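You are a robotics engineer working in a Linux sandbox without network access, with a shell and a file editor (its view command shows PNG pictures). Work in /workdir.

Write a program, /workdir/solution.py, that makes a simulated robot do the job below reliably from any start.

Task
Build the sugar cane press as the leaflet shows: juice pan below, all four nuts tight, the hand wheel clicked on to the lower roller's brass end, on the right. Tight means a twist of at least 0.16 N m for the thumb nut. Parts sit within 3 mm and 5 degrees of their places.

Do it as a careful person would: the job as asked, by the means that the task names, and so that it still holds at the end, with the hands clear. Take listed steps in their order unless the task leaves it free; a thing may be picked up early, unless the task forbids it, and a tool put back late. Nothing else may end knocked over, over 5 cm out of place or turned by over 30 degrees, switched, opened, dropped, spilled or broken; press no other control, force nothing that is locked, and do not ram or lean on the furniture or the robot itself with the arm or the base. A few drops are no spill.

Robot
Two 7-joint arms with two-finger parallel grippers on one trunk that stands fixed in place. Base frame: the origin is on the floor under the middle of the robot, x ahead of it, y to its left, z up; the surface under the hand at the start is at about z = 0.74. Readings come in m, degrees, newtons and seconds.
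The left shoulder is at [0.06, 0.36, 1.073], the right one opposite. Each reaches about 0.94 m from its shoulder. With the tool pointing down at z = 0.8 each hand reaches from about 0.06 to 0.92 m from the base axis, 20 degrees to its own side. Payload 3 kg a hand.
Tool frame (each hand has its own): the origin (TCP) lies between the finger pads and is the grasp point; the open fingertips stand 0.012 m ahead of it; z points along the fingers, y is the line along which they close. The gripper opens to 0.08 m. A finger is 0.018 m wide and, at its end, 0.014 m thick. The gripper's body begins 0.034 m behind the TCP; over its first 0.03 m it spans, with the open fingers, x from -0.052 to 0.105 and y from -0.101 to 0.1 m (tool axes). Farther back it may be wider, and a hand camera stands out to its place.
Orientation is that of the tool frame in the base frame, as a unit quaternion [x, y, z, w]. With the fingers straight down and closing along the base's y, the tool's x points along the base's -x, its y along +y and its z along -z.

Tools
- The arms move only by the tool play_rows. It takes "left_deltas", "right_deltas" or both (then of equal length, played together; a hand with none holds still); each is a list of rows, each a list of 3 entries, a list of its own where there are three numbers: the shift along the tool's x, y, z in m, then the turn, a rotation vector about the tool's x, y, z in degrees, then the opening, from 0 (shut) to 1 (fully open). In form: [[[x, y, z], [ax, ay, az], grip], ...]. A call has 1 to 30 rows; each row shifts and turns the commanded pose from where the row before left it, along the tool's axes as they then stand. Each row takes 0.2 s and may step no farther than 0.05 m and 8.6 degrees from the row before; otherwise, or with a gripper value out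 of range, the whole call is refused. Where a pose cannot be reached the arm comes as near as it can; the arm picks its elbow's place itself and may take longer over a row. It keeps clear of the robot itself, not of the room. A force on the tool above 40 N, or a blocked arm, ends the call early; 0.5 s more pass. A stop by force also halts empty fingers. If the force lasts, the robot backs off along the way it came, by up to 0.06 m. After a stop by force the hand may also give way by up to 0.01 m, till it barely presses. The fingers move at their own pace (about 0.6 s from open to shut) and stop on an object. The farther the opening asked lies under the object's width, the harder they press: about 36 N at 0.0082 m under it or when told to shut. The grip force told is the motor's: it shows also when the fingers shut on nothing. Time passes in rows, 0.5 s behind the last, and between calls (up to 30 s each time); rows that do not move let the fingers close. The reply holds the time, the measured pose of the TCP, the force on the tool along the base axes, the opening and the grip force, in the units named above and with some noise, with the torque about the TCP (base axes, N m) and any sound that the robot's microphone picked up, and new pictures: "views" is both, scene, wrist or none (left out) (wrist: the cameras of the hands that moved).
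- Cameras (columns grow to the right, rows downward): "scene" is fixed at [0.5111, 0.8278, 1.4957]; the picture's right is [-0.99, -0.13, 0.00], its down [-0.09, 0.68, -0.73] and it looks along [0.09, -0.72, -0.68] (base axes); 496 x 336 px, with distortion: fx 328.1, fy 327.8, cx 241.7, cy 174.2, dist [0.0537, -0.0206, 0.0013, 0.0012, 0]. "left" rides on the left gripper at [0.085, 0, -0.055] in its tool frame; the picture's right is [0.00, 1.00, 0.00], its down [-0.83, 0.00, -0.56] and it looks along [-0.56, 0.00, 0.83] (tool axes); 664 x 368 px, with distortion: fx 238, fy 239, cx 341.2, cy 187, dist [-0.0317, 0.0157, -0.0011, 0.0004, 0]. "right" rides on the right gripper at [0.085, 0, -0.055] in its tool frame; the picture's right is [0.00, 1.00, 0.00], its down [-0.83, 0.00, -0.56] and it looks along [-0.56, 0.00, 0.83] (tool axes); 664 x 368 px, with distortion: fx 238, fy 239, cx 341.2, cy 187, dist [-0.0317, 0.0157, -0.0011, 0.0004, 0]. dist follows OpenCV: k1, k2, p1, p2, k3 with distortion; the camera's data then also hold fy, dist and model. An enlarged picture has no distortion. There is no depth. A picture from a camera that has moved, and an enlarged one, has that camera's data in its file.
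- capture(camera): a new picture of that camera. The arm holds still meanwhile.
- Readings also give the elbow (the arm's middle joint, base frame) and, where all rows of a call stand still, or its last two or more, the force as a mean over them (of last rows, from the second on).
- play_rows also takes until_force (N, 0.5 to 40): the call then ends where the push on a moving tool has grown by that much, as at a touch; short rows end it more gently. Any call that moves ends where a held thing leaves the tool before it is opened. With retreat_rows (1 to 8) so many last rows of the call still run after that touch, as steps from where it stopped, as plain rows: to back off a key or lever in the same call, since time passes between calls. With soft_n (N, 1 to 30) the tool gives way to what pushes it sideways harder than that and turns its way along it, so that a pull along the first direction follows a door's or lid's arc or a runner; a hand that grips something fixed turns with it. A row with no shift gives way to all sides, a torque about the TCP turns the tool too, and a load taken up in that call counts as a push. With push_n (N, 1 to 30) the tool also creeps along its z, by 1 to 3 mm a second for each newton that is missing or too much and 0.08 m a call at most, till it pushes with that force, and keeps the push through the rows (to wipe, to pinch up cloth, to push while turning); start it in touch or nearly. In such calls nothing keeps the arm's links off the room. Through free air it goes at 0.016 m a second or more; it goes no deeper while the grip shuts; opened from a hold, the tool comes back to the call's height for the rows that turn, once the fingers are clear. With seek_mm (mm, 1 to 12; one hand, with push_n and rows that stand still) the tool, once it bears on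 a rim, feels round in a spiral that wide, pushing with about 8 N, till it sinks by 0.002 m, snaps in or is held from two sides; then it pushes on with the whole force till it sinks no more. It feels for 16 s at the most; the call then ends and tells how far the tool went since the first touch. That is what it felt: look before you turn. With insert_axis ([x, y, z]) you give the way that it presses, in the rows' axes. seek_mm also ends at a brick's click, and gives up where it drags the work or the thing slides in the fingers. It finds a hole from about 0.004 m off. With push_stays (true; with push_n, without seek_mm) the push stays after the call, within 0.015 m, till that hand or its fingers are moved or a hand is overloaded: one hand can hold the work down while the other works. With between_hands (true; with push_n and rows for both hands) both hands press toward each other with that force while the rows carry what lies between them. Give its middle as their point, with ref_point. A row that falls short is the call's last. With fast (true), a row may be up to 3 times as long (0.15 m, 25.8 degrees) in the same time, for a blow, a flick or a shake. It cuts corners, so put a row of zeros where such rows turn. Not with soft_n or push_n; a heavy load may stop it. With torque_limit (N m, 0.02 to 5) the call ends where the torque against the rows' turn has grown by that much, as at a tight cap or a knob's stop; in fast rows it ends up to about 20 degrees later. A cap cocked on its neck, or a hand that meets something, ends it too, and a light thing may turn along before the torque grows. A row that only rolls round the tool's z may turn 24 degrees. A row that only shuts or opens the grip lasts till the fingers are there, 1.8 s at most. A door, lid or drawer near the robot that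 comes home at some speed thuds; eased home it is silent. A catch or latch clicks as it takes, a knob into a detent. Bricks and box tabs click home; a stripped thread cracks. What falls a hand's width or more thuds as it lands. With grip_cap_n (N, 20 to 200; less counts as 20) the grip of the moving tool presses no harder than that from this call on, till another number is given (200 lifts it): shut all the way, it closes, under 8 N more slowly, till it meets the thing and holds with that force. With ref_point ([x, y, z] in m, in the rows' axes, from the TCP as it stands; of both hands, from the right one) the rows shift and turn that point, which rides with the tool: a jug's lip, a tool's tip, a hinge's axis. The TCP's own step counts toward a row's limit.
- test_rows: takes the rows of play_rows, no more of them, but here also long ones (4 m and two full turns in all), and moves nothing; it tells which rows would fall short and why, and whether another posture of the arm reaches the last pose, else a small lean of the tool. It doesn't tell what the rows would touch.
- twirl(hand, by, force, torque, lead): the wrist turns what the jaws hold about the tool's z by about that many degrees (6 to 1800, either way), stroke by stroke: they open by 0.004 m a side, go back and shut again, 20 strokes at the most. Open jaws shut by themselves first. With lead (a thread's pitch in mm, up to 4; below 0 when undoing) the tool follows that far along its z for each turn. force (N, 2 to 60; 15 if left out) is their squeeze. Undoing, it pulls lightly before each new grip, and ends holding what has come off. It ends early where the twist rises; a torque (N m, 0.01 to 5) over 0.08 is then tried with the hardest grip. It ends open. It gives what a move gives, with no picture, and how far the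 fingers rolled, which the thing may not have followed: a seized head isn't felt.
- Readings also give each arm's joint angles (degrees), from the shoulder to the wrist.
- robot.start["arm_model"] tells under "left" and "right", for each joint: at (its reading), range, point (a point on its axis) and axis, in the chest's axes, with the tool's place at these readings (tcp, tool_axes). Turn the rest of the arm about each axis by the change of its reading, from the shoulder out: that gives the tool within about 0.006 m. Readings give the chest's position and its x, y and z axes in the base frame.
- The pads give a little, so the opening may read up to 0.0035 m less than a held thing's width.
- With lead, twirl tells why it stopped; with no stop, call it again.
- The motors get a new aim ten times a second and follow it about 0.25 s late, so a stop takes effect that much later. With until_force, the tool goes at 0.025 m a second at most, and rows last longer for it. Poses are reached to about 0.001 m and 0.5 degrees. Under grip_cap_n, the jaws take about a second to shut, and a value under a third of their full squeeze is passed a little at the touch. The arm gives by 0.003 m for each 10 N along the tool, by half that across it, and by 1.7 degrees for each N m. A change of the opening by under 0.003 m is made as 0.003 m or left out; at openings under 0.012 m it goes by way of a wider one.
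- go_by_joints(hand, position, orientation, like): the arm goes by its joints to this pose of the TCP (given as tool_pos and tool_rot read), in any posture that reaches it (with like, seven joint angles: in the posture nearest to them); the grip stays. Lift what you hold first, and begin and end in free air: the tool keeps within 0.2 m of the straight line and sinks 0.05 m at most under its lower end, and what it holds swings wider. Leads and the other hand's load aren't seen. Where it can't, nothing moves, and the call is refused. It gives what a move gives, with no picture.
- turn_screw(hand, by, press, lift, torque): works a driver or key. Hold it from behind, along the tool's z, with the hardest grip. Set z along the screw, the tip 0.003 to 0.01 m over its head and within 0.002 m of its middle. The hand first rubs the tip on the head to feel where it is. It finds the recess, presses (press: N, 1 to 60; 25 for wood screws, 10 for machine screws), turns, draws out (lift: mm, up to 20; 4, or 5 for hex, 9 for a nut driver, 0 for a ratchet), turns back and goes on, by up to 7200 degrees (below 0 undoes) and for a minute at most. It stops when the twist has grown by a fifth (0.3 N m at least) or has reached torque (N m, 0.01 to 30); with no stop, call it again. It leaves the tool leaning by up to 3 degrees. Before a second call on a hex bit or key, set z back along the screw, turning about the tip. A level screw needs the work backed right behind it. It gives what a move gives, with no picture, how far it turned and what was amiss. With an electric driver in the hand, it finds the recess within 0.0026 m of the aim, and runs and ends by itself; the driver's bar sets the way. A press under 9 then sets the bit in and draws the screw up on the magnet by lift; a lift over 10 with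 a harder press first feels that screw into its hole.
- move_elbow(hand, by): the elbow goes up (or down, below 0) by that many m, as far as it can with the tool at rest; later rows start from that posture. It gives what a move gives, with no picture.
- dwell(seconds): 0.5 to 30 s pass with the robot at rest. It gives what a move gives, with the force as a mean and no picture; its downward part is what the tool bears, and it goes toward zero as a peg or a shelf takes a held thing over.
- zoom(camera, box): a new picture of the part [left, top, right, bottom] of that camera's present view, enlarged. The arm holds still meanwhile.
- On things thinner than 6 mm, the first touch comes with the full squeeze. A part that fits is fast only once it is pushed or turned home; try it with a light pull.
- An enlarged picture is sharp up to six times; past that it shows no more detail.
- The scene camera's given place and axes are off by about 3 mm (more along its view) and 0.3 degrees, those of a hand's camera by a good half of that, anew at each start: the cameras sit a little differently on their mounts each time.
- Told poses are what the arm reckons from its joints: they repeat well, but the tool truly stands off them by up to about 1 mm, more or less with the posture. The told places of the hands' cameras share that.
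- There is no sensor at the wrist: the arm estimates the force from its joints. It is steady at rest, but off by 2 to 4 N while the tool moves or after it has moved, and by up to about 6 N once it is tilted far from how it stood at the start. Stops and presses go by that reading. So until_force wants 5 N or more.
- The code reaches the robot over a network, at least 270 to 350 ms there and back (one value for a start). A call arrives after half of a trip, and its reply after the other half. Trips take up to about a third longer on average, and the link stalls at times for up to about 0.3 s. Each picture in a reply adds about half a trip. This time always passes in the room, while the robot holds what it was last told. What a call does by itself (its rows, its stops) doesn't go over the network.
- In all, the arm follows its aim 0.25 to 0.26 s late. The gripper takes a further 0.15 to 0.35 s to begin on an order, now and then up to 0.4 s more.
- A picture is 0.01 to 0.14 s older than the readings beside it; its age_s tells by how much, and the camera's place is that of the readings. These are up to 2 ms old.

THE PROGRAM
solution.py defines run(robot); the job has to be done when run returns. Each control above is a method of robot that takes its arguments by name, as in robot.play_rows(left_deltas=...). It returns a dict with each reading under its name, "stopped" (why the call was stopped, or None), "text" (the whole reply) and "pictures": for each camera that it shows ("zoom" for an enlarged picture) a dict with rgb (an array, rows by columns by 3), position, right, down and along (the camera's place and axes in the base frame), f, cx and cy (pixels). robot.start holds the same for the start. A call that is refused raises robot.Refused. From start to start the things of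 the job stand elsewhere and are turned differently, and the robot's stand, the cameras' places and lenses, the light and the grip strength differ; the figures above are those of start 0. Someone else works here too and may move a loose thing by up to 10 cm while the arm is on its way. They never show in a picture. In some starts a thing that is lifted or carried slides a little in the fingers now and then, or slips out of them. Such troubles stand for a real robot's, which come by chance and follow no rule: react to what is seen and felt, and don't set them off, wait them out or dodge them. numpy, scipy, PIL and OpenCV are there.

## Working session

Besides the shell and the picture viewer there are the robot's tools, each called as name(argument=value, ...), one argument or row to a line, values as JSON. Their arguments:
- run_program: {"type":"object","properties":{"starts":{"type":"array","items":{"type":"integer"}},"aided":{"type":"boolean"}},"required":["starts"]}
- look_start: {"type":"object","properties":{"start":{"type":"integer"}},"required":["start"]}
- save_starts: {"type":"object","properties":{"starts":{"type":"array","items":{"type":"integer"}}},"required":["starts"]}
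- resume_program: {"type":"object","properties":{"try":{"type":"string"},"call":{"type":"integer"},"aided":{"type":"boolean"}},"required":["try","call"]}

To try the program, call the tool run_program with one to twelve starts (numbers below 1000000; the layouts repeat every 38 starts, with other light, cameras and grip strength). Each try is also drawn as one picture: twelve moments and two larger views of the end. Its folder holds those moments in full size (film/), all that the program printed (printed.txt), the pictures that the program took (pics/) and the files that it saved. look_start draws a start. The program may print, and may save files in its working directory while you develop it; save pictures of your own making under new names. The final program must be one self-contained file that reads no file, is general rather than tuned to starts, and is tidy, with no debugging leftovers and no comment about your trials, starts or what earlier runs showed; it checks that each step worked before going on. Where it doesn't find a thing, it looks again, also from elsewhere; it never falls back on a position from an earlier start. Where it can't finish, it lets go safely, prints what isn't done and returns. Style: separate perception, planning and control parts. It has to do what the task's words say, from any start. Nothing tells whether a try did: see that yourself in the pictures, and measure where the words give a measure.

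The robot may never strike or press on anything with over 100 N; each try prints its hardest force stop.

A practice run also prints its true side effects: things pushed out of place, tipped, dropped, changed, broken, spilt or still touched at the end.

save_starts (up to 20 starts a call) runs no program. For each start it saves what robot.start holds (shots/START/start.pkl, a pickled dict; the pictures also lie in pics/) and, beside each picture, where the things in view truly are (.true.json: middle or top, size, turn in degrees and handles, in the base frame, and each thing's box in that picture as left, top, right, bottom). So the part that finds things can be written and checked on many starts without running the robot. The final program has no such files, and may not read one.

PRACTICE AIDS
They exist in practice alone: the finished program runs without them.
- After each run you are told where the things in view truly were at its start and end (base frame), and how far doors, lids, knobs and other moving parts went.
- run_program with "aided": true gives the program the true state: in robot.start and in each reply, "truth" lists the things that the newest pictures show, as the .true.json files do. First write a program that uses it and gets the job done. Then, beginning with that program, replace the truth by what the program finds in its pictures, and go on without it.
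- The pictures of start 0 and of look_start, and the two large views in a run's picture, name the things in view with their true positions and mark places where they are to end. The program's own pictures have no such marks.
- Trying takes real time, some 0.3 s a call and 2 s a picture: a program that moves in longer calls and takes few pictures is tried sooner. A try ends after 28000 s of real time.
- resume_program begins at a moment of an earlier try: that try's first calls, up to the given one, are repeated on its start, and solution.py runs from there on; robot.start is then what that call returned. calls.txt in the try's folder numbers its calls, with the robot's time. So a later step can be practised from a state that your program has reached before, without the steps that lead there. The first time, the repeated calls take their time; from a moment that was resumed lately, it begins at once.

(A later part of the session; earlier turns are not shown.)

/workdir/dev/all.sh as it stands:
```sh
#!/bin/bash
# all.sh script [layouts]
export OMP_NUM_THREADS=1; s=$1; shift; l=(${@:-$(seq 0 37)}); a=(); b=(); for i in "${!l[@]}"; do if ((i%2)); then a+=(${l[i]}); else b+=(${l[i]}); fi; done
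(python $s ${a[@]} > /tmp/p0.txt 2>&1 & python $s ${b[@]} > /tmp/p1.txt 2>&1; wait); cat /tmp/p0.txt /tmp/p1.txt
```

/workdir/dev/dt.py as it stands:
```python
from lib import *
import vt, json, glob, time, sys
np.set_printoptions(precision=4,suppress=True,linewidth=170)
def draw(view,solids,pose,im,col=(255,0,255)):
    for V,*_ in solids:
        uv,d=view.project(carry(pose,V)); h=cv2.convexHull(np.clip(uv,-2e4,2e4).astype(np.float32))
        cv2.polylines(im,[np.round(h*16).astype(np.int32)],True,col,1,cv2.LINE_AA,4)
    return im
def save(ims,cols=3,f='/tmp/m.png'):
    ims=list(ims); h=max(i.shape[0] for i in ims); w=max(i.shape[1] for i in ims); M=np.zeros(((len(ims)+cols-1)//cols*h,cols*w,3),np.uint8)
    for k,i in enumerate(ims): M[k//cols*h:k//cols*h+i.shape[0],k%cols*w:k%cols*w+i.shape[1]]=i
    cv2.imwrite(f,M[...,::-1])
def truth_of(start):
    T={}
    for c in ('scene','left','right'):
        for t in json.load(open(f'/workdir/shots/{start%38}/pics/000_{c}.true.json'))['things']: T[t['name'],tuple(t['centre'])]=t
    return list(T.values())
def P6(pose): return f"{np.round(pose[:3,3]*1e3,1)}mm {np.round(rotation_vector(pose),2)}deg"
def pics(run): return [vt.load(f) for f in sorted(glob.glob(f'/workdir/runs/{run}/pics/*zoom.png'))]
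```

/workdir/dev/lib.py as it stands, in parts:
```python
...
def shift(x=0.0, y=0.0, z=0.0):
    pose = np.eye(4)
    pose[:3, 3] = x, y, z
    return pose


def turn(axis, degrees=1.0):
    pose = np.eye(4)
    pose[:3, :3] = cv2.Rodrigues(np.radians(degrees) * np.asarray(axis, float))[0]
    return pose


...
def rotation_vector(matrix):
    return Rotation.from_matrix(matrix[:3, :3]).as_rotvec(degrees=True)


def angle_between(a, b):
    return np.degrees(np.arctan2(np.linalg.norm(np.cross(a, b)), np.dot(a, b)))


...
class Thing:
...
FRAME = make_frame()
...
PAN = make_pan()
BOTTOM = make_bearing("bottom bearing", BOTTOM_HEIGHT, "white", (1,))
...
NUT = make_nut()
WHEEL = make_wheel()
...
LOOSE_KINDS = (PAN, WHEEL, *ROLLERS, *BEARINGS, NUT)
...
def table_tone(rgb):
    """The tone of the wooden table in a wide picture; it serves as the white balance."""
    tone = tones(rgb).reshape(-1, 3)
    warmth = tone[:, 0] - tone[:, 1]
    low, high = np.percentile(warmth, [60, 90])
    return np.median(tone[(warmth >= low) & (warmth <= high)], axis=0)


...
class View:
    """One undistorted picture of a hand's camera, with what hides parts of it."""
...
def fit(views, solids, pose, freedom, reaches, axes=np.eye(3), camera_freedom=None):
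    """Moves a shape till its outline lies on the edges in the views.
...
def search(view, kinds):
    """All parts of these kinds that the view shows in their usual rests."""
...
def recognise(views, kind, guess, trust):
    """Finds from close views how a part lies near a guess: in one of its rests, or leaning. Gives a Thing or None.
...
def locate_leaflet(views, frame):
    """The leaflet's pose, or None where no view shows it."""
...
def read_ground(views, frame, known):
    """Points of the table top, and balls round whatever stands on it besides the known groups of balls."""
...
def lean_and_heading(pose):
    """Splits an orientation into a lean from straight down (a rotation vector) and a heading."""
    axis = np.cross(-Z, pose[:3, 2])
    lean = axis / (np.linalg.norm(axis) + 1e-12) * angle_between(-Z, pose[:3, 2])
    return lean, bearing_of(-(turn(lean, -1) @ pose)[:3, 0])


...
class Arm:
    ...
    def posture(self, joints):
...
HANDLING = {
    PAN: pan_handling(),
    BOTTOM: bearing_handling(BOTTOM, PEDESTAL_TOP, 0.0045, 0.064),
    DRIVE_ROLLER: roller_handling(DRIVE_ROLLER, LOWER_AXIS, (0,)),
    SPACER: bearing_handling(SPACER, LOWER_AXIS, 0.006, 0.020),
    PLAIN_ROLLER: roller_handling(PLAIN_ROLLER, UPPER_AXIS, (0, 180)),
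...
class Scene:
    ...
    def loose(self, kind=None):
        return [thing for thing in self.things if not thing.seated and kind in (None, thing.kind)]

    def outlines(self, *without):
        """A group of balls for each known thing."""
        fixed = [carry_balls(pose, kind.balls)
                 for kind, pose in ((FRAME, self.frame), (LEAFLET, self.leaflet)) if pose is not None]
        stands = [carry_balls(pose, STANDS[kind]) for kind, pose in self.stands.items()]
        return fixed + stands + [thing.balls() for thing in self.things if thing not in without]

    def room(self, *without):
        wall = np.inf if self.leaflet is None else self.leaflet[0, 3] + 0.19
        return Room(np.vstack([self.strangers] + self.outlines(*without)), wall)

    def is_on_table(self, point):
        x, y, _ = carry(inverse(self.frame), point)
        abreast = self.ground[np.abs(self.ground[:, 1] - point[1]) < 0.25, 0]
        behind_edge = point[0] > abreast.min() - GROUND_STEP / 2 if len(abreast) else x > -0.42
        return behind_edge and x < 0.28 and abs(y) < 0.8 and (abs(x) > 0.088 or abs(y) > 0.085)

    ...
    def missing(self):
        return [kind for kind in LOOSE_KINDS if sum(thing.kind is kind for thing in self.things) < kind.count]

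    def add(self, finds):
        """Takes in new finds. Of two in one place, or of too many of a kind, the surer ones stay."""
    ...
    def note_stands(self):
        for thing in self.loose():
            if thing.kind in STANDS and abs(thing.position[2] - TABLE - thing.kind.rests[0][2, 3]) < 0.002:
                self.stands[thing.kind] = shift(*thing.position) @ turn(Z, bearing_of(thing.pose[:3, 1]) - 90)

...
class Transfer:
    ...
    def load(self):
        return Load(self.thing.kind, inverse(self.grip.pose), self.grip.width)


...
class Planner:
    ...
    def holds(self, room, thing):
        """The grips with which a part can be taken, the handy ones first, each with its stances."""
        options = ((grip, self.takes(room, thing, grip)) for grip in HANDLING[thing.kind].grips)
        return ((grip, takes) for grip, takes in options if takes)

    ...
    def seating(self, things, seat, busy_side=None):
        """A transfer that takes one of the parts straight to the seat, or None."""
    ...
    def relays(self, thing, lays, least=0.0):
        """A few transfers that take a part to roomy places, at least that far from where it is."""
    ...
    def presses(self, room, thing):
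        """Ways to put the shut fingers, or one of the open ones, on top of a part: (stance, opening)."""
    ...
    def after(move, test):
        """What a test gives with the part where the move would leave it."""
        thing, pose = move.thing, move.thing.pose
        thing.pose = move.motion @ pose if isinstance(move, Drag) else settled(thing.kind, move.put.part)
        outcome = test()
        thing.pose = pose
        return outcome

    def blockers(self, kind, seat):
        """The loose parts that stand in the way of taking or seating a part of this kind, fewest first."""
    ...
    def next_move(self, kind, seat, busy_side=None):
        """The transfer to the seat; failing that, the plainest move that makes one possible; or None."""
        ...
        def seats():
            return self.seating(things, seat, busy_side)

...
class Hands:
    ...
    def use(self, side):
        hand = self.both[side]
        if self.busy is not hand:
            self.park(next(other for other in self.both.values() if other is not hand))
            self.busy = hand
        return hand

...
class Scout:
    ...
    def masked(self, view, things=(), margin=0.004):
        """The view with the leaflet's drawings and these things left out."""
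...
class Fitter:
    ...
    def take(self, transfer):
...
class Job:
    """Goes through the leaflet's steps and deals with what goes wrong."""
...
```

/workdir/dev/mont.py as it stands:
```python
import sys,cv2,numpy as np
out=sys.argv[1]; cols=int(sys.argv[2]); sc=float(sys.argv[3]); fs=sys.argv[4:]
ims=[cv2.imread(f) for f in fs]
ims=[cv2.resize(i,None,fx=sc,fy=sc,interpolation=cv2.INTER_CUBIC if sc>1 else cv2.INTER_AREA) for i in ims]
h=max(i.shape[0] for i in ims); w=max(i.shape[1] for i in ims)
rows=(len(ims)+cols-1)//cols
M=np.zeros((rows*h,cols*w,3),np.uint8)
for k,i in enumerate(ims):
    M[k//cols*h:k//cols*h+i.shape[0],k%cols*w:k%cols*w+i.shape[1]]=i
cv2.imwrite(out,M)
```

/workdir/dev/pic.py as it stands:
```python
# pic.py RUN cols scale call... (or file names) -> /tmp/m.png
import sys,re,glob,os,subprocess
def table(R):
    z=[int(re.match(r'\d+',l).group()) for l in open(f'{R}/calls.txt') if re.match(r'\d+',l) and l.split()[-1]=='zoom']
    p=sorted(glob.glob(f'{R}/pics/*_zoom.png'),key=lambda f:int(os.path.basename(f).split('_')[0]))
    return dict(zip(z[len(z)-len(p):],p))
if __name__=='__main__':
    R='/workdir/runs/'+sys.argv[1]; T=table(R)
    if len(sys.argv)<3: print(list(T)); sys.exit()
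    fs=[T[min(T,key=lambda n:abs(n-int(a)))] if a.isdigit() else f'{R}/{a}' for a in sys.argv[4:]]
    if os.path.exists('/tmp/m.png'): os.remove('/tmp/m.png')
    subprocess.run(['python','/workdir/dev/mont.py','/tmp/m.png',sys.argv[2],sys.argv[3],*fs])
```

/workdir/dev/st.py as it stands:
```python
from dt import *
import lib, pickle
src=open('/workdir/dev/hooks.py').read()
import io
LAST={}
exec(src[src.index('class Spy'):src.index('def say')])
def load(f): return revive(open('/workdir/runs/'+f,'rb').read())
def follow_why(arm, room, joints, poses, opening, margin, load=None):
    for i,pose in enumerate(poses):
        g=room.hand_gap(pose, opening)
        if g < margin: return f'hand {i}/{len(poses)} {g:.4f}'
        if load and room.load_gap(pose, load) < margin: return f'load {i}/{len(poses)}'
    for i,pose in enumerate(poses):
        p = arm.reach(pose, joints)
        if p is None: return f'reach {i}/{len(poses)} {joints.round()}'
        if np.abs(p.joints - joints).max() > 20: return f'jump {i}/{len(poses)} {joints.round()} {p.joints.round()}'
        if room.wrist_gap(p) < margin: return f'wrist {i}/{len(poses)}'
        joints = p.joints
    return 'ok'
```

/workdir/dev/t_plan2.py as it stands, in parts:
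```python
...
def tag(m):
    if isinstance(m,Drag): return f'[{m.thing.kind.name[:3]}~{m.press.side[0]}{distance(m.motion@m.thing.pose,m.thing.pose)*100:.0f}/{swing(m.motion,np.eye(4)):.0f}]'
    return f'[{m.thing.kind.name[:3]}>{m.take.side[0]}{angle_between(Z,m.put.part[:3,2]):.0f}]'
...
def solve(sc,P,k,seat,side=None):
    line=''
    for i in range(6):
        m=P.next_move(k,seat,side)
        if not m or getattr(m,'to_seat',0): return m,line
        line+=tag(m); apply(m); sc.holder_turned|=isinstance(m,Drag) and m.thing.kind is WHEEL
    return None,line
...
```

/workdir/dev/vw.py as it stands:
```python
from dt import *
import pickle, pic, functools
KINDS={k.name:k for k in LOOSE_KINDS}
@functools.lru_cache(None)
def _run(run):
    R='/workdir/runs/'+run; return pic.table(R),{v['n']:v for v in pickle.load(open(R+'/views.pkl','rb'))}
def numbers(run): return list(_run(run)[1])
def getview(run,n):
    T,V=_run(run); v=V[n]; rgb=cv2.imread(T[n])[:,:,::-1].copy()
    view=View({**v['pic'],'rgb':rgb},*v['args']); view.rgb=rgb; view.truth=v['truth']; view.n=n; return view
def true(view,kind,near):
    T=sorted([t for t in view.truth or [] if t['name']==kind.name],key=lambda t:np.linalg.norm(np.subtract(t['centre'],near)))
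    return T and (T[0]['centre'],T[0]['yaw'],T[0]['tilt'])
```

View /tmp/m.png

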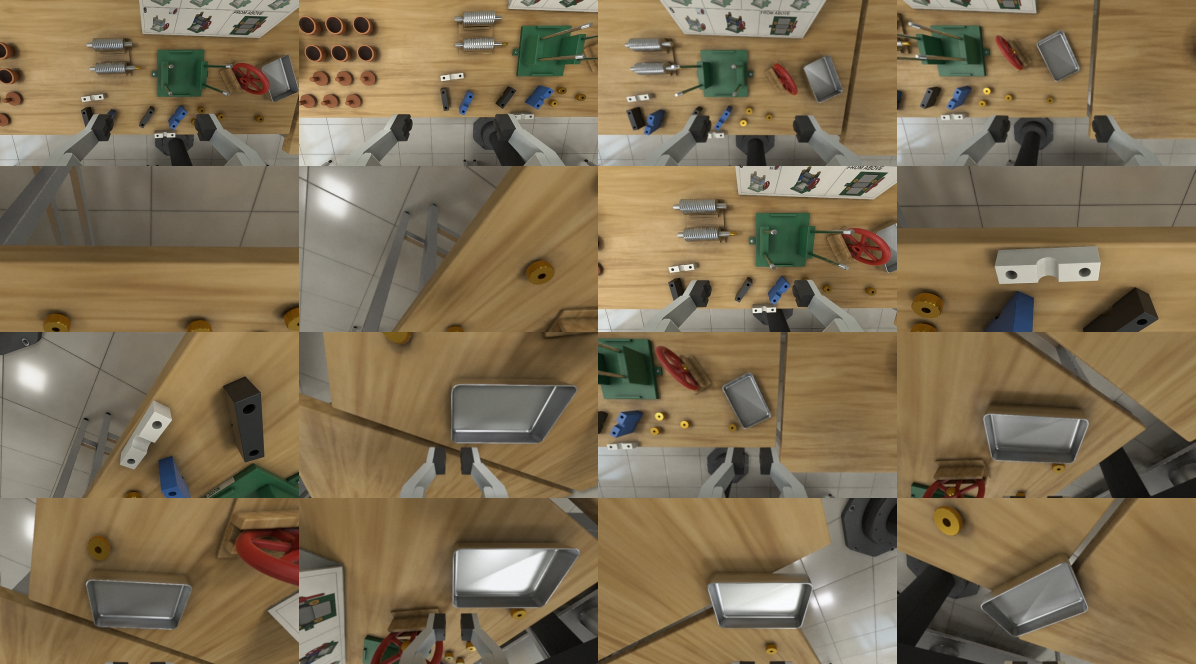

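```bash
cd /workdir/dev && cat t_plan2.py; cat /tmp/t6.py; ls; ls ../shots | tr '\n' ' '
```

```text
from t_plan import *
def setup(s):
    o=L[s]; sc=Scene(); fr=sc.frame=placed(np.eye(4),o['frame'][:3,3]*(1,1,0)+Z*TABLE); sc.things=things_of(o); chest=shift(*o['start']['chest position'])
    arms={h:Arm(o['model'][h],chest) for h in ('left','right')}
    leaf=o['leaflet'] if o['leaflet'] is not None else shift(fr[0,3]+0.2,fr[1,3]+0.04,TABLE)
    sc.leaflet=leaf; sc.note_stands()
    sc.ground=fr[:3,3]+np.array([(x,y,0) for x in np.arange(-0.25,0.17,GROUND_STEP) for y in np.arange(-0.45,0.58,GROUND_STEP)])
    return sc,Planner(arms,sc)
def tag(m):
    if isinstance(m,Drag): return f'[{m.thing.kind.name[:3]}~{m.press.side[0]}{distance(m.motion@m.thing.pose,m.thing.pose)*100:.0f}/{swing(m.motion,np.eye(4)):.0f}]'
    return f'[{m.thing.kind.name[:3]}>{m.take.side[0]}{angle_between(Z,m.put.part[:3,2]):.0f}]'
def apply(m): m.thing.pose=m.motion@m.thing.pose if isinstance(m,Drag) else settled(m.thing.kind,m.put.part)
def solve(sc,P,k,seat,side=None):
    line=''
    for i in range(6):
        m=P.next_move(k,seat,side)
        if not m or getattr(m,'to_seat',0): return m,line
        line+=tag(m); apply(m); sc.holder_turned|=isinstance(m,Drag) and m.thing.kind is WHEEL
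    return None,line
if __name__=='__main__':
  for s in map(int,sys.argv[1:]) if sys.argv[1:] else L:
    sc,P=setup(s); line=f'{s:2d} '; t0=time.time(); side=None
    for k,H in HANDLING.items():
        for seat in H.seats:
            m,l=solve(sc,P,k,seat,side); line+=l
            if m is None: t=sc.loose(k)[0]; line+=f'{k.name[:3].upper()}:---- '
            else: t=m.thing; side=m.take.side; line+=f'{k.name[:2]}{side[0]}{m.cost:.0f} ' if l or m.cost>5.5 else '.'
            t.pose=sc.frame@seat; t.seated=True
    print(line,round(time.time()-t0),flush=True)
import sys; sys.path.insert(0,'/workdir/dev')
from vw import *
from st import load
from t_plan2 import solve
import lib
job=load('035_start132/state_112_trouble.pkl'); sc=job.scene
tw=Thing(BOTTOM,shift(0.719,0.346,0.751)@turn(Z,174))
for ns,g in (((119,122),(0.7511,0.381,0.751)),((125,128),(0.7524,0.3796,0.751))):
    vs=[job.scout.masked(getview('035_start132',n),[tw],0) for n in ns]
    r=recognise(vs,BOTTOM,shift(*g),0); print(r and (P6(r.pose),r.sureness))
for f,k,i in (('035_start130/state_143_bot',BOTTOM,1),('035_start134/state_546_han',WHEEL,0),('035_start135/state_779_thu',NUT,3),('035_start147/state_567_han',WHEEL,0)):
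    job=load(f+'.pkl'); t0=time.time(); m,l=solve(job.scene,job.planner,k,HANDLING[k].seats[i],'right'); print(f,l,bool(m),round(time.time()-t0))
job=load('035_start162/state_139_trouble.pkl'); h=job.hands.busy; t0=time.time(); s=next(job.planner.set_downs(h.side,h.load,h.pose[:3,3]),None); print(s and P6(s.part),time.time()-t0)
all.sh
build.sh
cal_frame.py
cal_frame2.py
cal_parts.py
colstat.py
drops.py
dt.py
eng0.py
ev.sh
full.py
full.sh
hooks.py
lastpics.py
layouts.pkl
layouts.py
lg.sh
lib.py
mk.sh
mon.sh
mont.py
pic.py
probe_lib.py
reg.py
resume.sh
solution_v1.py
st.py
t_bias.py
t_bias2.py
t_calwheel.py
t_det.py
t_diag.py
t_fit030.py
t_held030.py
t_lens.py
t_plan.py
t_plan2.py
t_plan3.py
t_seat.py
t_turn.py
t_wheel.py
t_why.py
top.py
vt.py
vw.py
wrap.py
0 1 10 11 12 13 14 15 16 17 18 19 2 20 21 22 23 24 25 26 27 28 29 3 30 31 32 33 34 35 36 37 4 5 6 7 8 9 
```

save_starts(
  starts=[200,210],
)

```text
shots/200: start.pkl, pics/000_scene.true.json, pics/000_right.true.json, pics/000_left.true.json
shots/210: start.pkl, pics/000_scene.true.json, pics/000_right.true.json, pics/000_left.true.json
```

```bash
cd /workdir/dev && cat t_plan.py | head -30; cat vw.py st.py; cat > rp.py <<'E'
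# rebuild the scene of a clean run from its pictures
import sys,json,pickle,glob,os,time
from lib import *
from PIL import Image
np.set_printoptions(precision=4,suppress=True,linewidth=200)
def P6(pose): return f"{np.round(pose[:3,3]*1e3,1)}mm {np.round(rotation_vector(pose),2)}deg"
def pic(run,n):
    f=f'/workdir/runs/{run}/pics/{n:03d}_zoom'; p=json.load(open(f+'.json')); p['rgb']=np.array(Image.open(f+'.png').convert('RGB')); return p
def numbers(run): return sorted(int(os.path.basename(f).split('_')[0]) for f in glob.glob(f'/workdir/runs/{run}/pics/*_zoom.png'))
def view(run,n,wood,opening=0.08): return View(pic(run,n),np.eye(4),wood,opening)
class R: pass
def rebuild(run,start):
    r=R(); r.start=pickle.load(open(f'/workdir/shots/{start}/start.pkl','rb')); job=Job(r); sc=job.scene; N=numbers(run)
    wl=table_tone(pic(run,N[0])['rgb']); wr=table_tone(pic(run,N[9])['rgb'])
    pose=max(search(view(run,N[0],wl),[FRAME]),key=lambda f:f.sureness).pose; pose=pose if pose[0,0]>0 else pose@turn(Z,180)
    sc.frame=fit([view(run,n,wl) for n in N[1:4]],FRAME.solids,pose,(0.004,0.004,0,0,0,1),(0.006,0.003,0.0015,0.001)).pose
    views=[view(run,n,wl) for n in N[4:6]]+[view(run,n,wr) for n in N[9:11]]
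    sc.leaflet=locate_leaflet(views,sc.frame)
    for v in views: sc.add([t for t in search(job.scout.masked(v),LOOSE_KINDS) if sc.is_on_table(t.position)])
    sc.note_stands(); sc.ground,sc.strangers=read_ground(views,sc.frame,sc.outlines())
    job.woods=wl,wr
    return job
E
cat > /tmp/t7.py <<'E'
import sys; sys.path.insert(0,'/workdir/dev')
from rp import *
from t_plan2 import tag
job=rebuild('036_start200',200); sc,P=job.scene,job.planner
print(P6(sc.frame),P6(sc.leaflet),[k.name for k in sc.missing()],len(sc.strangers))
sc.things.append(Thing(BOTTOM,shift(0.56,0.194,0.751)))
pan=sc.loose(PAN)[0]; print(P6(pan.pose)); seat=HANDLING[PAN].seats[0]
N=numbers('036_start200')
for a,b in ((129,133),(151,155),(173,176),(194,197),(214,218),(693,696)):
    t=recognise([view('036_start200',n,job.woods[1],0.012) for n in (a,b)],PAN,shift(0.573,-0.331,0.755)@turn(Z,60) if a>140 else shift(0.7,-0.25,0.755)@turn(Z,-63),0.4)
    pan.pose=t.pose; m=P.next_move(PAN,seat,'right'); print(a,P6(t.pose),tag(m),m.to_seat,P6(m.put.part))
    if not m.to_seat:
        s=P.after(m,lambda:P.seating([pan],seat)); print('   then',s.take.side,s.cost,s.take.cost,s.put.cost,s.take.posture.joints.round())
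E
export OMP_NUM_THREADS=1; python /tmp/t7.py
```

```text
from dt import *
import pickle
L=pickle.load(open('/workdir/dev/layouts.pkl','rb'))
KN={k.name:k for k in LOOSE_KINDS}
def things_of(o):
    out=[]
    for t in o['truth']:
        k=KN.get(t['name'])
        if k is None: continue
        yaw=t['yaw']
        if k in BEARINGS or k is PAN: yaw+=90
        if k in ROLLERS: yaw=wrap(yaw+180)
        if k is WHEEL: yaw-=90
        p=placed(turn(Z,yaw),t['centre'])
        if k is DRIVE_ROLLER: p=p@shift(y=0.013)
        out.append(Thing(k,p))
    return out
if __name__=='__main__':
  for s in map(int,sys.argv[1:]) if sys.argv[1:] else L:
    o=L[s]; fr=o['frame']; things=things_of(o); chest=shift(*o['start']['chest position'])
    arms={h:Arm(o['model'][h],chest) for h in ('left','right')}
    leaf=shift(fr[0,3]+0.135+(0.06 if s==34 else 0.03),fr[1,3]+0.04,TABLE)
    fixed=[carry_balls(fr,FRAME.balls),carry_balls(leaf,LEAFLET.balls)]+[carry_balls(t.pose,STANDS[t.kind]) for t in things if t.kind in STANDS]
    line=f'{s:2d} '; t0=time.time()
    for k,H in HANDLING.items():
        for seat in H.seats:
            best=None
            for t in things:
                if t.kind is not k or t.seated: continue
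                room=Room(np.vstack(fixed+[u.balls() for u in things if u is not t]),leaf[0,3]+0.19)
from dt import *
import pickle, pic, functools
KINDS={k.name:k for k in LOOSE_KINDS}
@functools.lru_cache(None)
def _run(run):
    R='/workdir/runs/'+run; return pic.table(R),{v['n']:v for v in pickle.load(open(R+'/views.pkl','rb'))}
def numbers(run): return list(_run(run)[1])
def getview(run,n):
    T,V=_run(run); v=V[n]; rgb=cv2.imread(T[n])[:,:,::-1].copy()
    view=View({**v['pic'],'rgb':rgb},*v['args']); view.rgb=rgb; view.truth=v['truth']; view.n=n; return view
def true(view,kind,near):
    T=sorted([t for t in view.truth or [] if t['name']==kind.name],key=lambda t:np.linalg.norm(np.subtract(t['centre'],near)))
    return T and (T[0]['centre'],T[0]['yaw'],T[0]['tilt'])
from dt import *
import lib, pickle
src=open('/workdir/dev/hooks.py').read()
import io
LAST={}
exec(src[src.index('class Spy'):src.index('def say')])
def load(f): return revive(open('/workdir/runs/'+f,'rb').read())
def follow_why(arm, room, joints, poses, opening, margin, load=None):
    for i,pose in enumerate(poses):
        g=room.hand_gap(pose, opening)
        if g < margin: return f'hand {i}/{len(poses)} {g:.4f}'
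        if load and room.load_gap(pose, load) < margin: return f'load {i}/{len(poses)}'
    for i,pose in enumerate(poses):
        p = arm.reach(pose, joints)
        if p is None: return f'reach {i}/{len(poses)} {joints.round()}'
        if np.abs(p.joints - joints).max() > 20: return f'jump {i}/{len(poses)} {joints.round()} {p.joints.round()}'
        if room.wrist_gap(p) < margin: return f'wrist {i}/{len(poses)}'
        joints = p.joints
    return 'ok'
[808.  140.7 740. ]mm [0.   0.   0.14]deg [946.   65.3 740. ]mm [ 0.    0.   -2.01]deg ['bottom bearing'] 108
[ 791.2 -216.8  755. ]mm [ 0.    0.   26.84]deg
129 [ 713. -238.  755.]mm [ 0.   0.  26.5]deg [jui>l0] False [858.  615.7 755. ]mm [ 0.  0. 60.]deg
   then left 2.454834118519164 1.0625216652353897 0.9999999999999971 [-14.  62.   0.  55.  -0.  62. -44.]
151 [ 574.9 -332.1  755. ]mm [  0.     0.   -29.46]deg [jui>l0] False [858.  615.7 755. ]mm [ 0.  0. 30.]deg
   then left 1.7127644037856615 0.39687635690400014 0.9999999999999971 [-17.  56.   0.  66.  -0.  58. -77.]
173 [ 573.7 -331.6  755. ]mm [  0.     0.   150.41]deg [jui>l0] False [858.  615.7 755. ]mm [ 0.  0. 30.]deg
   then left 1.7127644037856615 0.39687635690400014 0.9999999999999971 [-17.  56.   0.  66.  -0.  58. -77.]
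194 [ 574.2 -332.3  755. ]mm [  0.     0.   -29.33]deg [jui>l0] False [858.  615.7 755. ]mm [ 0.  0. 30.]deg
   then left 1.7127644037856615 0.39687635690400014 0.9999999999999971 [-17.  56.   0.  66.  -0.  58. -77.]
214 [ 574.5 -332.1  755. ]mm [  0.    0.  -29.5]deg [jui>l0] False [858.  615.7 755. ]mm [ 0.  0. 30.]deg
   then left 1.7127644037856615 0.39687635690400014 0.9999999999999971 [-17.  56.   0.  66.  -0.  58. -77.]
693 [ 574.9 -332.4  755. ]mm [  0.     0.   150.67]deg [jui>l0] False [858.  615.7 755. ]mm [ 0.  0. 30.]deg
   then left 1.7127644037856615 0.39687635690400014 0.9999999999999971 [-17.  56.   0.  66.  -0.  58. -77.]
```

```bash
cd /workdir/dev && cat > /tmp/t8.py <<'E'
import sys; sys.path.insert(0,'/workdir/dev')
from rp import *
from t_plan2 import tag
job=rebuild('036_start200',200); sc,P=job.scene,job.planner
sc.things.append(Thing(BOTTOM,shift(0.56,0.194,0.751)))
pan=sc.loose(PAN)[0]; seat=HANDLING[PAN].seats[0]
for x,y,h in ((.573,-.3293,-30),(.573,-.331,-30),(.574,-.332,-29.5),(.575,-.3325,-29.4),(.573,-.325,-30),(.573,-.32,-30)):
    pan.pose=shift(x,y,0.755)@turn(Z,h); s=P.seating([pan],seat); print(x,y,h,s and (s.take.side,round(s.cost,2),s.take.posture.joints.round()))
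pan.pose=shift(.574,-.332,0.755)@turn(Z,-29.5)
for m in P.relays(pan,HANDLING[PAN].lays): print(tag(m),P6(m.put.part),bool(P.after(m,lambda:P.seating([pan],seat))))
import matplotlib; matplotlib.use('Agg')
E
export OMP_NUM_THREADS=1; python /tmp/t8.py 2>&1 | grep -v matplotlib | head -20; cat top.py | head -20
```

```text
0.573 -0.3293 -30 ('left', np.float64(2.79), array([ 55.,  65.,   0.,  50.,  -0.,  65., -65.]))
0.573 -0.331 -30 ('left', np.float64(2.88), array([ 56.,  65.,   0.,  49.,  -0.,  65., -64.]))
0.574 -0.332 -29.5 None
0.575 -0.3325 -29.4 None
0.573 -0.325 -30 ('left', np.float64(2.55), array([ 55.,  63.,   0.,  53.,  -0.,  64., -65.]))
0.573 -0.32 -30 ('left', np.float64(2.36), array([ 55.,  62.,   0.,  56.,  -0.,  62., -65.]))
[jui>r0] [ 588.  -329.3  755. ]mm [  0.   0. 150.]deg False
[jui>r0] [ 768.  -269.3  755. ]mm [  0.   0. 120.]deg False
[jui>r0] [ 828.  -254.3  755. ]mm [ 0.  0. 60.]deg False
[jui>l0] [858.  615.7 755. ]mm [ 0.  0. 30.]deg True
Traceback (most recent call last):
  File "/tmp/t8.py", line 11, in <module>
from t_plan2 import *
COL={'juice pan':(160,160,160),'bottom bearing':(255,255,255),'spacer bearing':(60,90,255),'clamp bearing':(0,0,0),'thumb nut':(255,200,0),'hand wheel':(255,0,0),'drive roller':(200,120,0),'plain roller':(0,200,200)}
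def top(sc,label='',k=420):
    im=np.full((int(0.66*k),int(1.1*k),3),(150,120,90),np.uint8); f=sc.frame[:3,3]
    def px(p): return int((0.62-(p[1]-f[1]))*k),int((0.36-(p[0]-f[0]))*k)
    for i,b in enumerate(sc.outlines(*sc.things)):
        for p in b: cv2.circle(im,px(p),1,(0,130,0) if i==0 else (220,200,220),-1)
    for t in sc.things:
        for p in t.balls(): cv2.circle(im,px(p),1,COL[t.kind.name],-1)
    for sy in (0.36,-0.36): cv2.circle(im,px((0.06,sy)),int(0.80*k),(255,255,0),1)
    cv2.putText(im,label,(5,20),0,0.6,(255,255,255),1); return im
if __name__=='__main__':
    save([top(setup(s)[0],f"{s} {L[s]['frame'][:2,3].round(2)} {L[s]['leaflet'] is not None}") for s in map(int,sys.argv[1:])],3)
```

View /workdir/runs/036_start210/film.png

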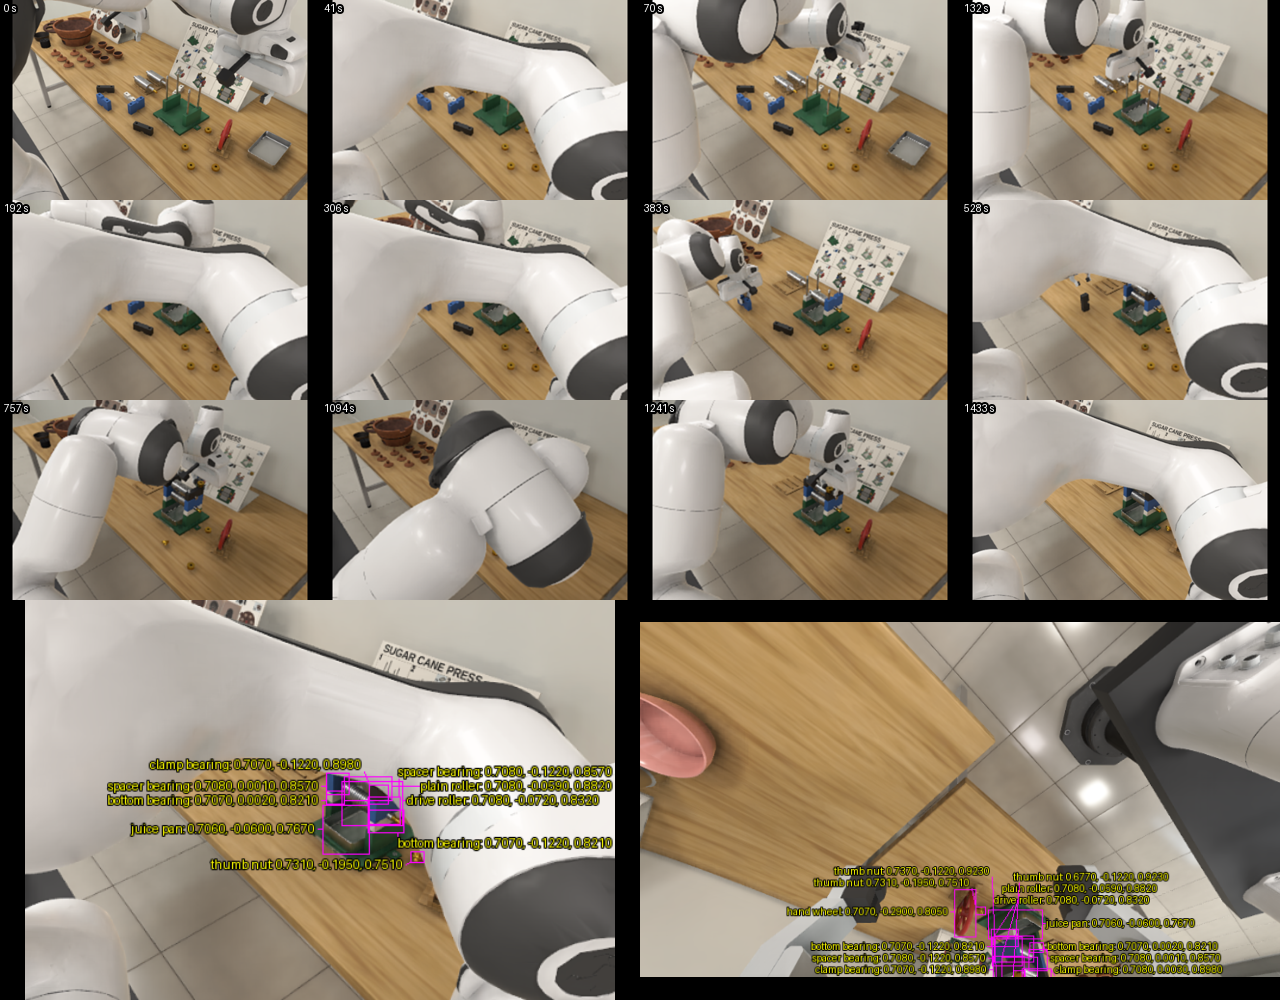

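```bash
cd /workdir && ls runs/036_start210/pics | grep zoom.png | tail -22 | tr '\n' ' '; python dev/pic.py 036_start210 4 0.45 $(ls runs/036_start210/pics | grep zoom.png | tail -24 | sed 's#^#pics/#'); tail -30 runs/036_start210/calls.txt | tr '\n' ';'
```

```text
351_zoom.png 355_zoom.png 362_zoom.png 376_zoom.png 379_zoom.png 386_zoom.png 405_zoom.png 410_zoom.png 417_zoom.png 426_zoom.png 430_zoom.png 433_zoom.png 440_zoom.png 457_zoom.png 460_zoom.png 469_zoom.png 472_zoom.png 475_zoom.png 478_zoom.png 482_zoom.png 485_zoom.png 488_zoom.png 408 1342.8 s zoom;409 1344.3 s play_rows;410 1347.3 s play_rows;411 1348.8 s play_rows;412 1351.1 s play_rows;413 1352.1 s play_rows;414 1353.6 s play_rows;415 1354.0 s test_rows;416 1355.5 s play_rows;417 1355.8 s zoom;418 1357.2 s test_rows;419 1362.1 s play_rows;420 1362.5 s zoom;421 1364.6 s test_rows;422 1371.5 s play_rows;423 1371.8 s zoom;424 1372.9 s test_rows;425 1375.6 s play_rows;426 1375.9 s zoom;427 1376.7 s test_rows;428 1379.5 s play_rows;429 1379.8 s zoom;430 1400.4 s test_rows;431 1403.9 s play_rows;432 1404.3 s zoom;433 1405.0 s test_rows;434 1407.6 s play_rows;435 1408.0 s zoom;436 1428.7 s test_rows;437 1432.6 s play_rows;
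```

View /tmp/m.png

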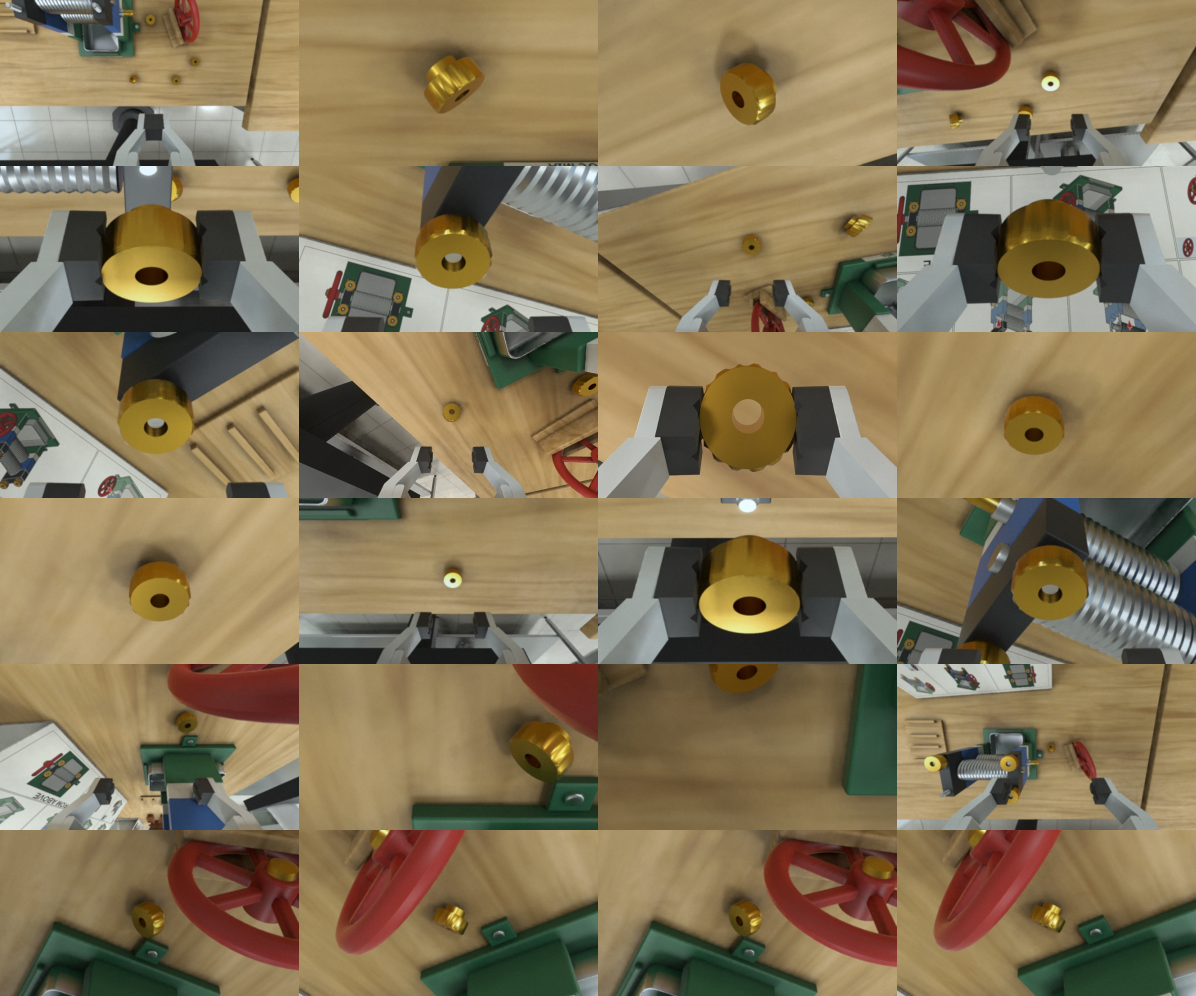

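```bash
cd /workdir/dev && cat > /tmp/t9.py <<'E'
import sys; sys.path.insert(0,'/workdir/dev')
from rp import *
from t_plan2 import tag,solve,apply
run='036_start210'
job=rebuild(run,210); sc,P=job.scene,job.planner
print(P6(sc.frame),P6(sc.leaflet),[k.name for k in sc.missing()],len(sc.strangers))
nut=min(sc.loose(NUT),key=lambda t:np.linalg.norm(t.position-(0.723,-0.199,0.748))); wheel=sc.loose(WHEEL)[0]
sc.things=[nut,wheel]+[Thing(k,sc.frame@s,seated=True) for k,H in HANDLING.items() for s in H.seats[:3] if k is not WHEEL]
seat=HANDLING[NUT].seats[3]
if __name__=='__main__':
  m=P.next_move(NUT,seat,'right'); print(tag(m),P6(nut.pose),P6(m.motion),m.opening,P6(m.press.tool),angle_between(-Z,m.press.tool[:3,2]),lean_and_heading(m.press.tool))
  print('blockers',[t.kind.name for t in P.blockers(NUT,seat)], [tag(m) for m in P.relays(wheel,HANDLING[WHEEL].lays,0.08)])
t=recognise([view(run,n,job.woods[1],0.078) for n in (485,488)],NUT,nut.pose,0); nut.pose=t.pose
if __name__=='__main__':
  print(P6(t.pose),t.pose[2,:3])
  t0=time.time(); print(solve(sc,P,NUT,seat,'right')[1],time.time()-t0)
  nut.pose=t.pose
  print('holds',len(list(P.holds(sc.room(nut),nut))),'without wheel',len(list(P.holds(sc.room(nut,wheel),nut))),'presses',len(P.presses(sc.room(nut),nut)),len(P.presses(sc.room(nut,wheel),nut)))
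  print('blockers',[t.kind.name for t in P.blockers(NUT,seat)], [tag(m) for m in P.relays(wheel,HANDLING[WHEEL].lays,0.08)])
E
export OMP_NUM_THREADS=1; python /tmp/t9.py
```

```text
[707.6 -60.5 740. ]mm [ 0.    0.   -0.21]deg [905.3  15.8 740. ]mm [0.   0.   4.03]deg [] 54
[thu~r5/0] [ 726.4 -199.9  748.5]mm [ 0.  0. 10.]deg [49.2  8.7  0. ]mm [0. 0. 0.]deg 0.078 [ 772.4 -194.3  770.9]mm [-119.27  119.27   15.7 ]deg 15.000000000000014 (array([15., -0.,  0.]), np.float64(90.0))
blockers ['hand wheel'] ['[han>r90]', '[han>r90]', '[han>r90]', '[han>r90]']
[ 733.6 -197.6  751.7]mm [-10.55  44.15  25.47]deg [-0.7071  0.      0.7071]
 21.8574481010437
holds 0 without wheel 0 presses 3 35
blockers [] ['[han>r90]', '[han>r90]', '[han>r90]', '[han>r90]']
```

```bash
cd /workdir/runs && for f in 03[0-5]_start*/log.txt; do grep -h '^#' $f | awk -v f=${f%/*} '/take drag|take [a-z]+ hand wheel.*table/{print f, $0; n=1; next} n&&/NOW|RECOVER/{print "     ->", $0; n=0}'; done | sed -E 's/views \[[0-9, ]*\]//; s/ +/ /g' | cut -c1-200
```

```text
033_start45 # 570 take right hand wheel [ 0.6445 -0.0181 0.8045] to table [ 0.665 -0.0173 0.8045] 0.7 0.7 cpu 134
 -> # 574 RECOVER the hand wheel is not where it was
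034_start115 # 201 take drag right clamp bearing [0.6695 0.0201 0.756 ] to [ 0.6671 -0.0499 0.756 ] 0.0
 -> # 216 NOW clamp bearing [ 0.6671 -0.0536 0.756 ] None true [([0.668, -0.051, 0.756], 148.0, 0)]
034_start116 # 313 take drag right hand wheel [ 0.7716 -0.1991 0.8045] to [ 0.7716 -0.1991 0.8045] 0.024399999999999998
 -> # 330 NOW hand wheel [ 0.7723 -0.1965 0.8045] (('han', 0.773, -0.201, 0.804, 1.0, 0.61), 22, array([0. , 0.1, 1. ])) true [([0.773, -0.203, 0.805], 112.0, 94)]
034_start118 # 198 take drag left clamp bearing [0.6248 0.2055 0.756 ] to [0.6428 0.2143 0.756 ] 0.0
 -> # 215 NOW clamp bearing [0.6446 0.2149 0.756 ] (('cla', 0.645, 0.215, 0.756, 1.0, 0.53), -155, array([0., 0., 1.])) true [([0.645, 0.215, 0.756], -64.0, 0)]
034_start119 # 93 take drag left bottom bearing [0.5809 0.2425 0.751 ] to [0.5794 0.2524 0.751 ] 0.0
 -> # 108 NOW bottom bearing [0.5803 0.2517 0.751 ] (('bot', 0.582, 0.25, 0.751, 1.0, 0.64), -112, array([0., 0., 1.])) true [([0.582, 0.25, 0.751], -21.0, 0)]
034_start119 # 108 take drag left bottom bearing [0.5818 0.2505 0.751 ] to [0.5756 0.2584 0.751 ] 0.0
 -> # 123 NOW bottom bearing [0.5753 0.2583 0.751 ] (('bot', 0.575, 0.258, 0.751, 1.0, 0.64), -112, array([0., 0., 1.])) true [([0.576, 0.258, 0.751], -21.0, 0)]
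034_start122 # 174 take drag left clamp bearing [0.6902 0.1384 0.756 ] to [0.689 0.1084 0.756 ] 0.0
 -> # 191 NOW clamp bearing [0.6888 0.1091 0.756 ] (('cla', 0.69, 0.11, 0.756, -1.0, 0.55), 72, array([ 0., 0., -1.])) true [([0.69, 0.108, 0.756], 163.0, 0)]
034_start122 # 191 take left hand wheel [0.5837 0.002 0.8045] to table [ 0.3963 -0.1583 0.754 ] 1.4 0.6 cpu 81
 -> # 213 NOW hand wheel [ 0.3963 -0.1583 0.754 ] (('han', 0.394, -0.159, 0.754, 0.0, 0.65), 0, array([ 0., -1., 0.])) true [([0.394, -0.161, 0.755], -150.0, 0)]
034_start123 # 92 take drag left bottom bearing [0.7844 0.2329 0.751 ] to [0.7923 0.2391 0.751 ] 0.0
 -> # 107 NOW bottom bearing [0.7916 0.2384 0.751 ] (('bot', 0.793, 0.238, 0.751, 1.0, 0.63), -157, array([0., 0., 1.])) true [([0.792, 0.238, 0.751], 113.0, 0)]
034_start124 # 112 take drag left bottom bearing [0.6869 0.419 0.751 ] to [0.6884 0.4091 0.751 ] 0.0
 -> # 128 NOW bottom bearing [0.6887 0.4089 0.751 ] (('bot', 0.689, 0.41, 0.751, 1.0, 0.49), 99, array([0., 0., 1.])) true [([0.688, 0.41, 0.751], -171.0, 0)]
034_start125 # 75 take drag left bottom bearing [0.7988 0.1094 0.751 ] to [0.7906 0.1276 0.751 ] 0.078
 -> # 92 NOW bottom bearing [0.7902 0.1273 0.751 ] (('bot', 0.791, 0.126, 0.751, 1.0, 0.77), -81, array([0., 0., 1.])) true [([0.791, 0.125, 0.751], -170.0, 0)]
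034_start125 # 309 take right hand wheel [ 0.6994 -0.2052 0.8045] to table [ 0.6994 -0.2052 0.8045] 0.8 0.7 cpu 56
 -> # 329 NOW hand wheel [ 0.6994 -0.2052 0.8045] (('han', 0.698, -0.201, 0.804, 1.0, 0.66), -159, array([0., 0., 1.])) true [([0.697, -0.201, 0.805], -69.0, 93)]
034_start125 # 329 take right hand wheel [ 0.6983 -0.2005 0.8045] to table [ 0.6994 -0.2052 0.8045] 0.7 1.0 cpu 61
 -> # 350 NOW hand wheel [ 0.6994 -0.2052 0.8045] (('han', 0.701, -0.204, 0.804, 1.0, 0.65), 23, array([-0. , -0.1, 1. ])) true [([0.702, -0.205, 0.805], -67.0, 88)]
034_start126 # 160 take drag left spacer bearing [0.7792 0.2068 0.765 ] to [0.77 0.1891 0.765 ] 0.0
 -> # 175 NOW spacer bearing [0.7701 0.188 0.765 ] (('spa', 0.77, 0.189, 0.765, 1.0, 0.67), 78, array([0., 0., 1.])) true [([0.771, 0.188, 0.765], -12.0, 0)]
034_start127 # 177 take drag right clamp bearing [ 0.6358 -0.0922 0.756 ] to [ 0.5872 -0.0806 0.756 ] 0.078
 -> # 192 NOW clamp bearing [ 0.5844 -0.0809 0.756 ] (('cla', 0.586, -0.081, 0.756, 1.0, 0.45), 1, array([0., 0., 1.])) true [([0.587, -0.081, 0.756], 91.0, 0)]
034_start148 # 74 take drag left bottom bearing [0.9066 0.1238 0.751 ] to [0.8995 0.1935 0.751 ] 0.078
 -> # 81 RECOVER the fingertip missed the bottom bearing
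035_start130 # 82 take drag left bottom bearing [0.4892 0.4336 0.751 ] to [0.4716 0.4429 0.751 ] 0.0
 -> # 97 NOW bottom bearing [0.4724 0.4416 0.751 ] (('bot', 0.473, 0.441, 0.751, 1.0, 0.67), 10, array([0., 0., 1.])) true [([0.473, 0.441, 0.751], -80.0, 0)]
035_start131 # 305 take drag right clamp bearing [ 0.7155 -0.1401 0.756 ] to [ 0.7093 -0.1695 0.756 ] 0.078
 -> # 322 NOW clamp bearing [ 0.7099 -0.1694 0.756 ] (('cla', 0.711, -0.169, 0.756, 1.0, 0.63), 47, array([0., 0., 1.])) true [([0.711, -0.17, 0.756], -43.0, 0)]
035_start134 # 102 take drag left bottom bearing [0.8208 0.0789 0.751 ] to [0.8267 0.087 0.751 ] 0.0
 -> # 117 NOW bottom bearing [0.8255 0.0868 0.751 ] (('bot', 0.826, 0.086, 0.751, 1.0, 0.75), 17, array([0., 0., 1.])) true [([0.826, 0.085, 0.751], 108.0, 0)]
035_start134 # 412 take drag right thumb nut [ 0.7237 -0.1981 0.7485] to [ 0.7619 -0.2101 0.7485] 0.078
 -> # 427 NOW thumb nut [ 0.7623 -0.2108 0.7485] (('thu', 0.761, -0.21, 0.748, 1.0, 0.73), 20, array([0., 0., 1.])) true [([0.76, -0.211, 0.748], 141.0, 0)]
035_start135 # 681 take drag right thumb nut [ 0.6618 -0.0646 0.7485] to [ 0.6605 -0.0346 0.7485] 0.078
 -> # 698 NOW thumb nut [ 0.6591 -0.0379 0.7485] (('thu', 0.661, -0.059, 0.748, -1.0, 0.81), -130, array([ 0., 0., -1.])) true [([0.663, -0.058, 0.748], -177.0, 180)]
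035_start151 # 121 take drag left bottom bearing [0.4666 0.3749 0.751 ] to [0.4653 0.3848 0.751 ] 0.0
 -> # 136 NOW bottom bearing [0.4677 0.3833 0.751 ] (('bot', 0.469, 0.382, 0.751, 1.0, 0.56), 97, array([0., 0., 1.])) true [([0.469, 0.382, 0.751], -172.0, 0)]
```

```bash
cd /workdir/dev && export OMP_NUM_THREADS=1 && bash all.sh t_plan2.py > /tmp/all_v1.txt; sort -n /tmp/all_v1.txt | grep '\['
```

```text
Still running in the background as job /tmp/bash_jobs.1000/d2f114b30791 (pid 10381).
```

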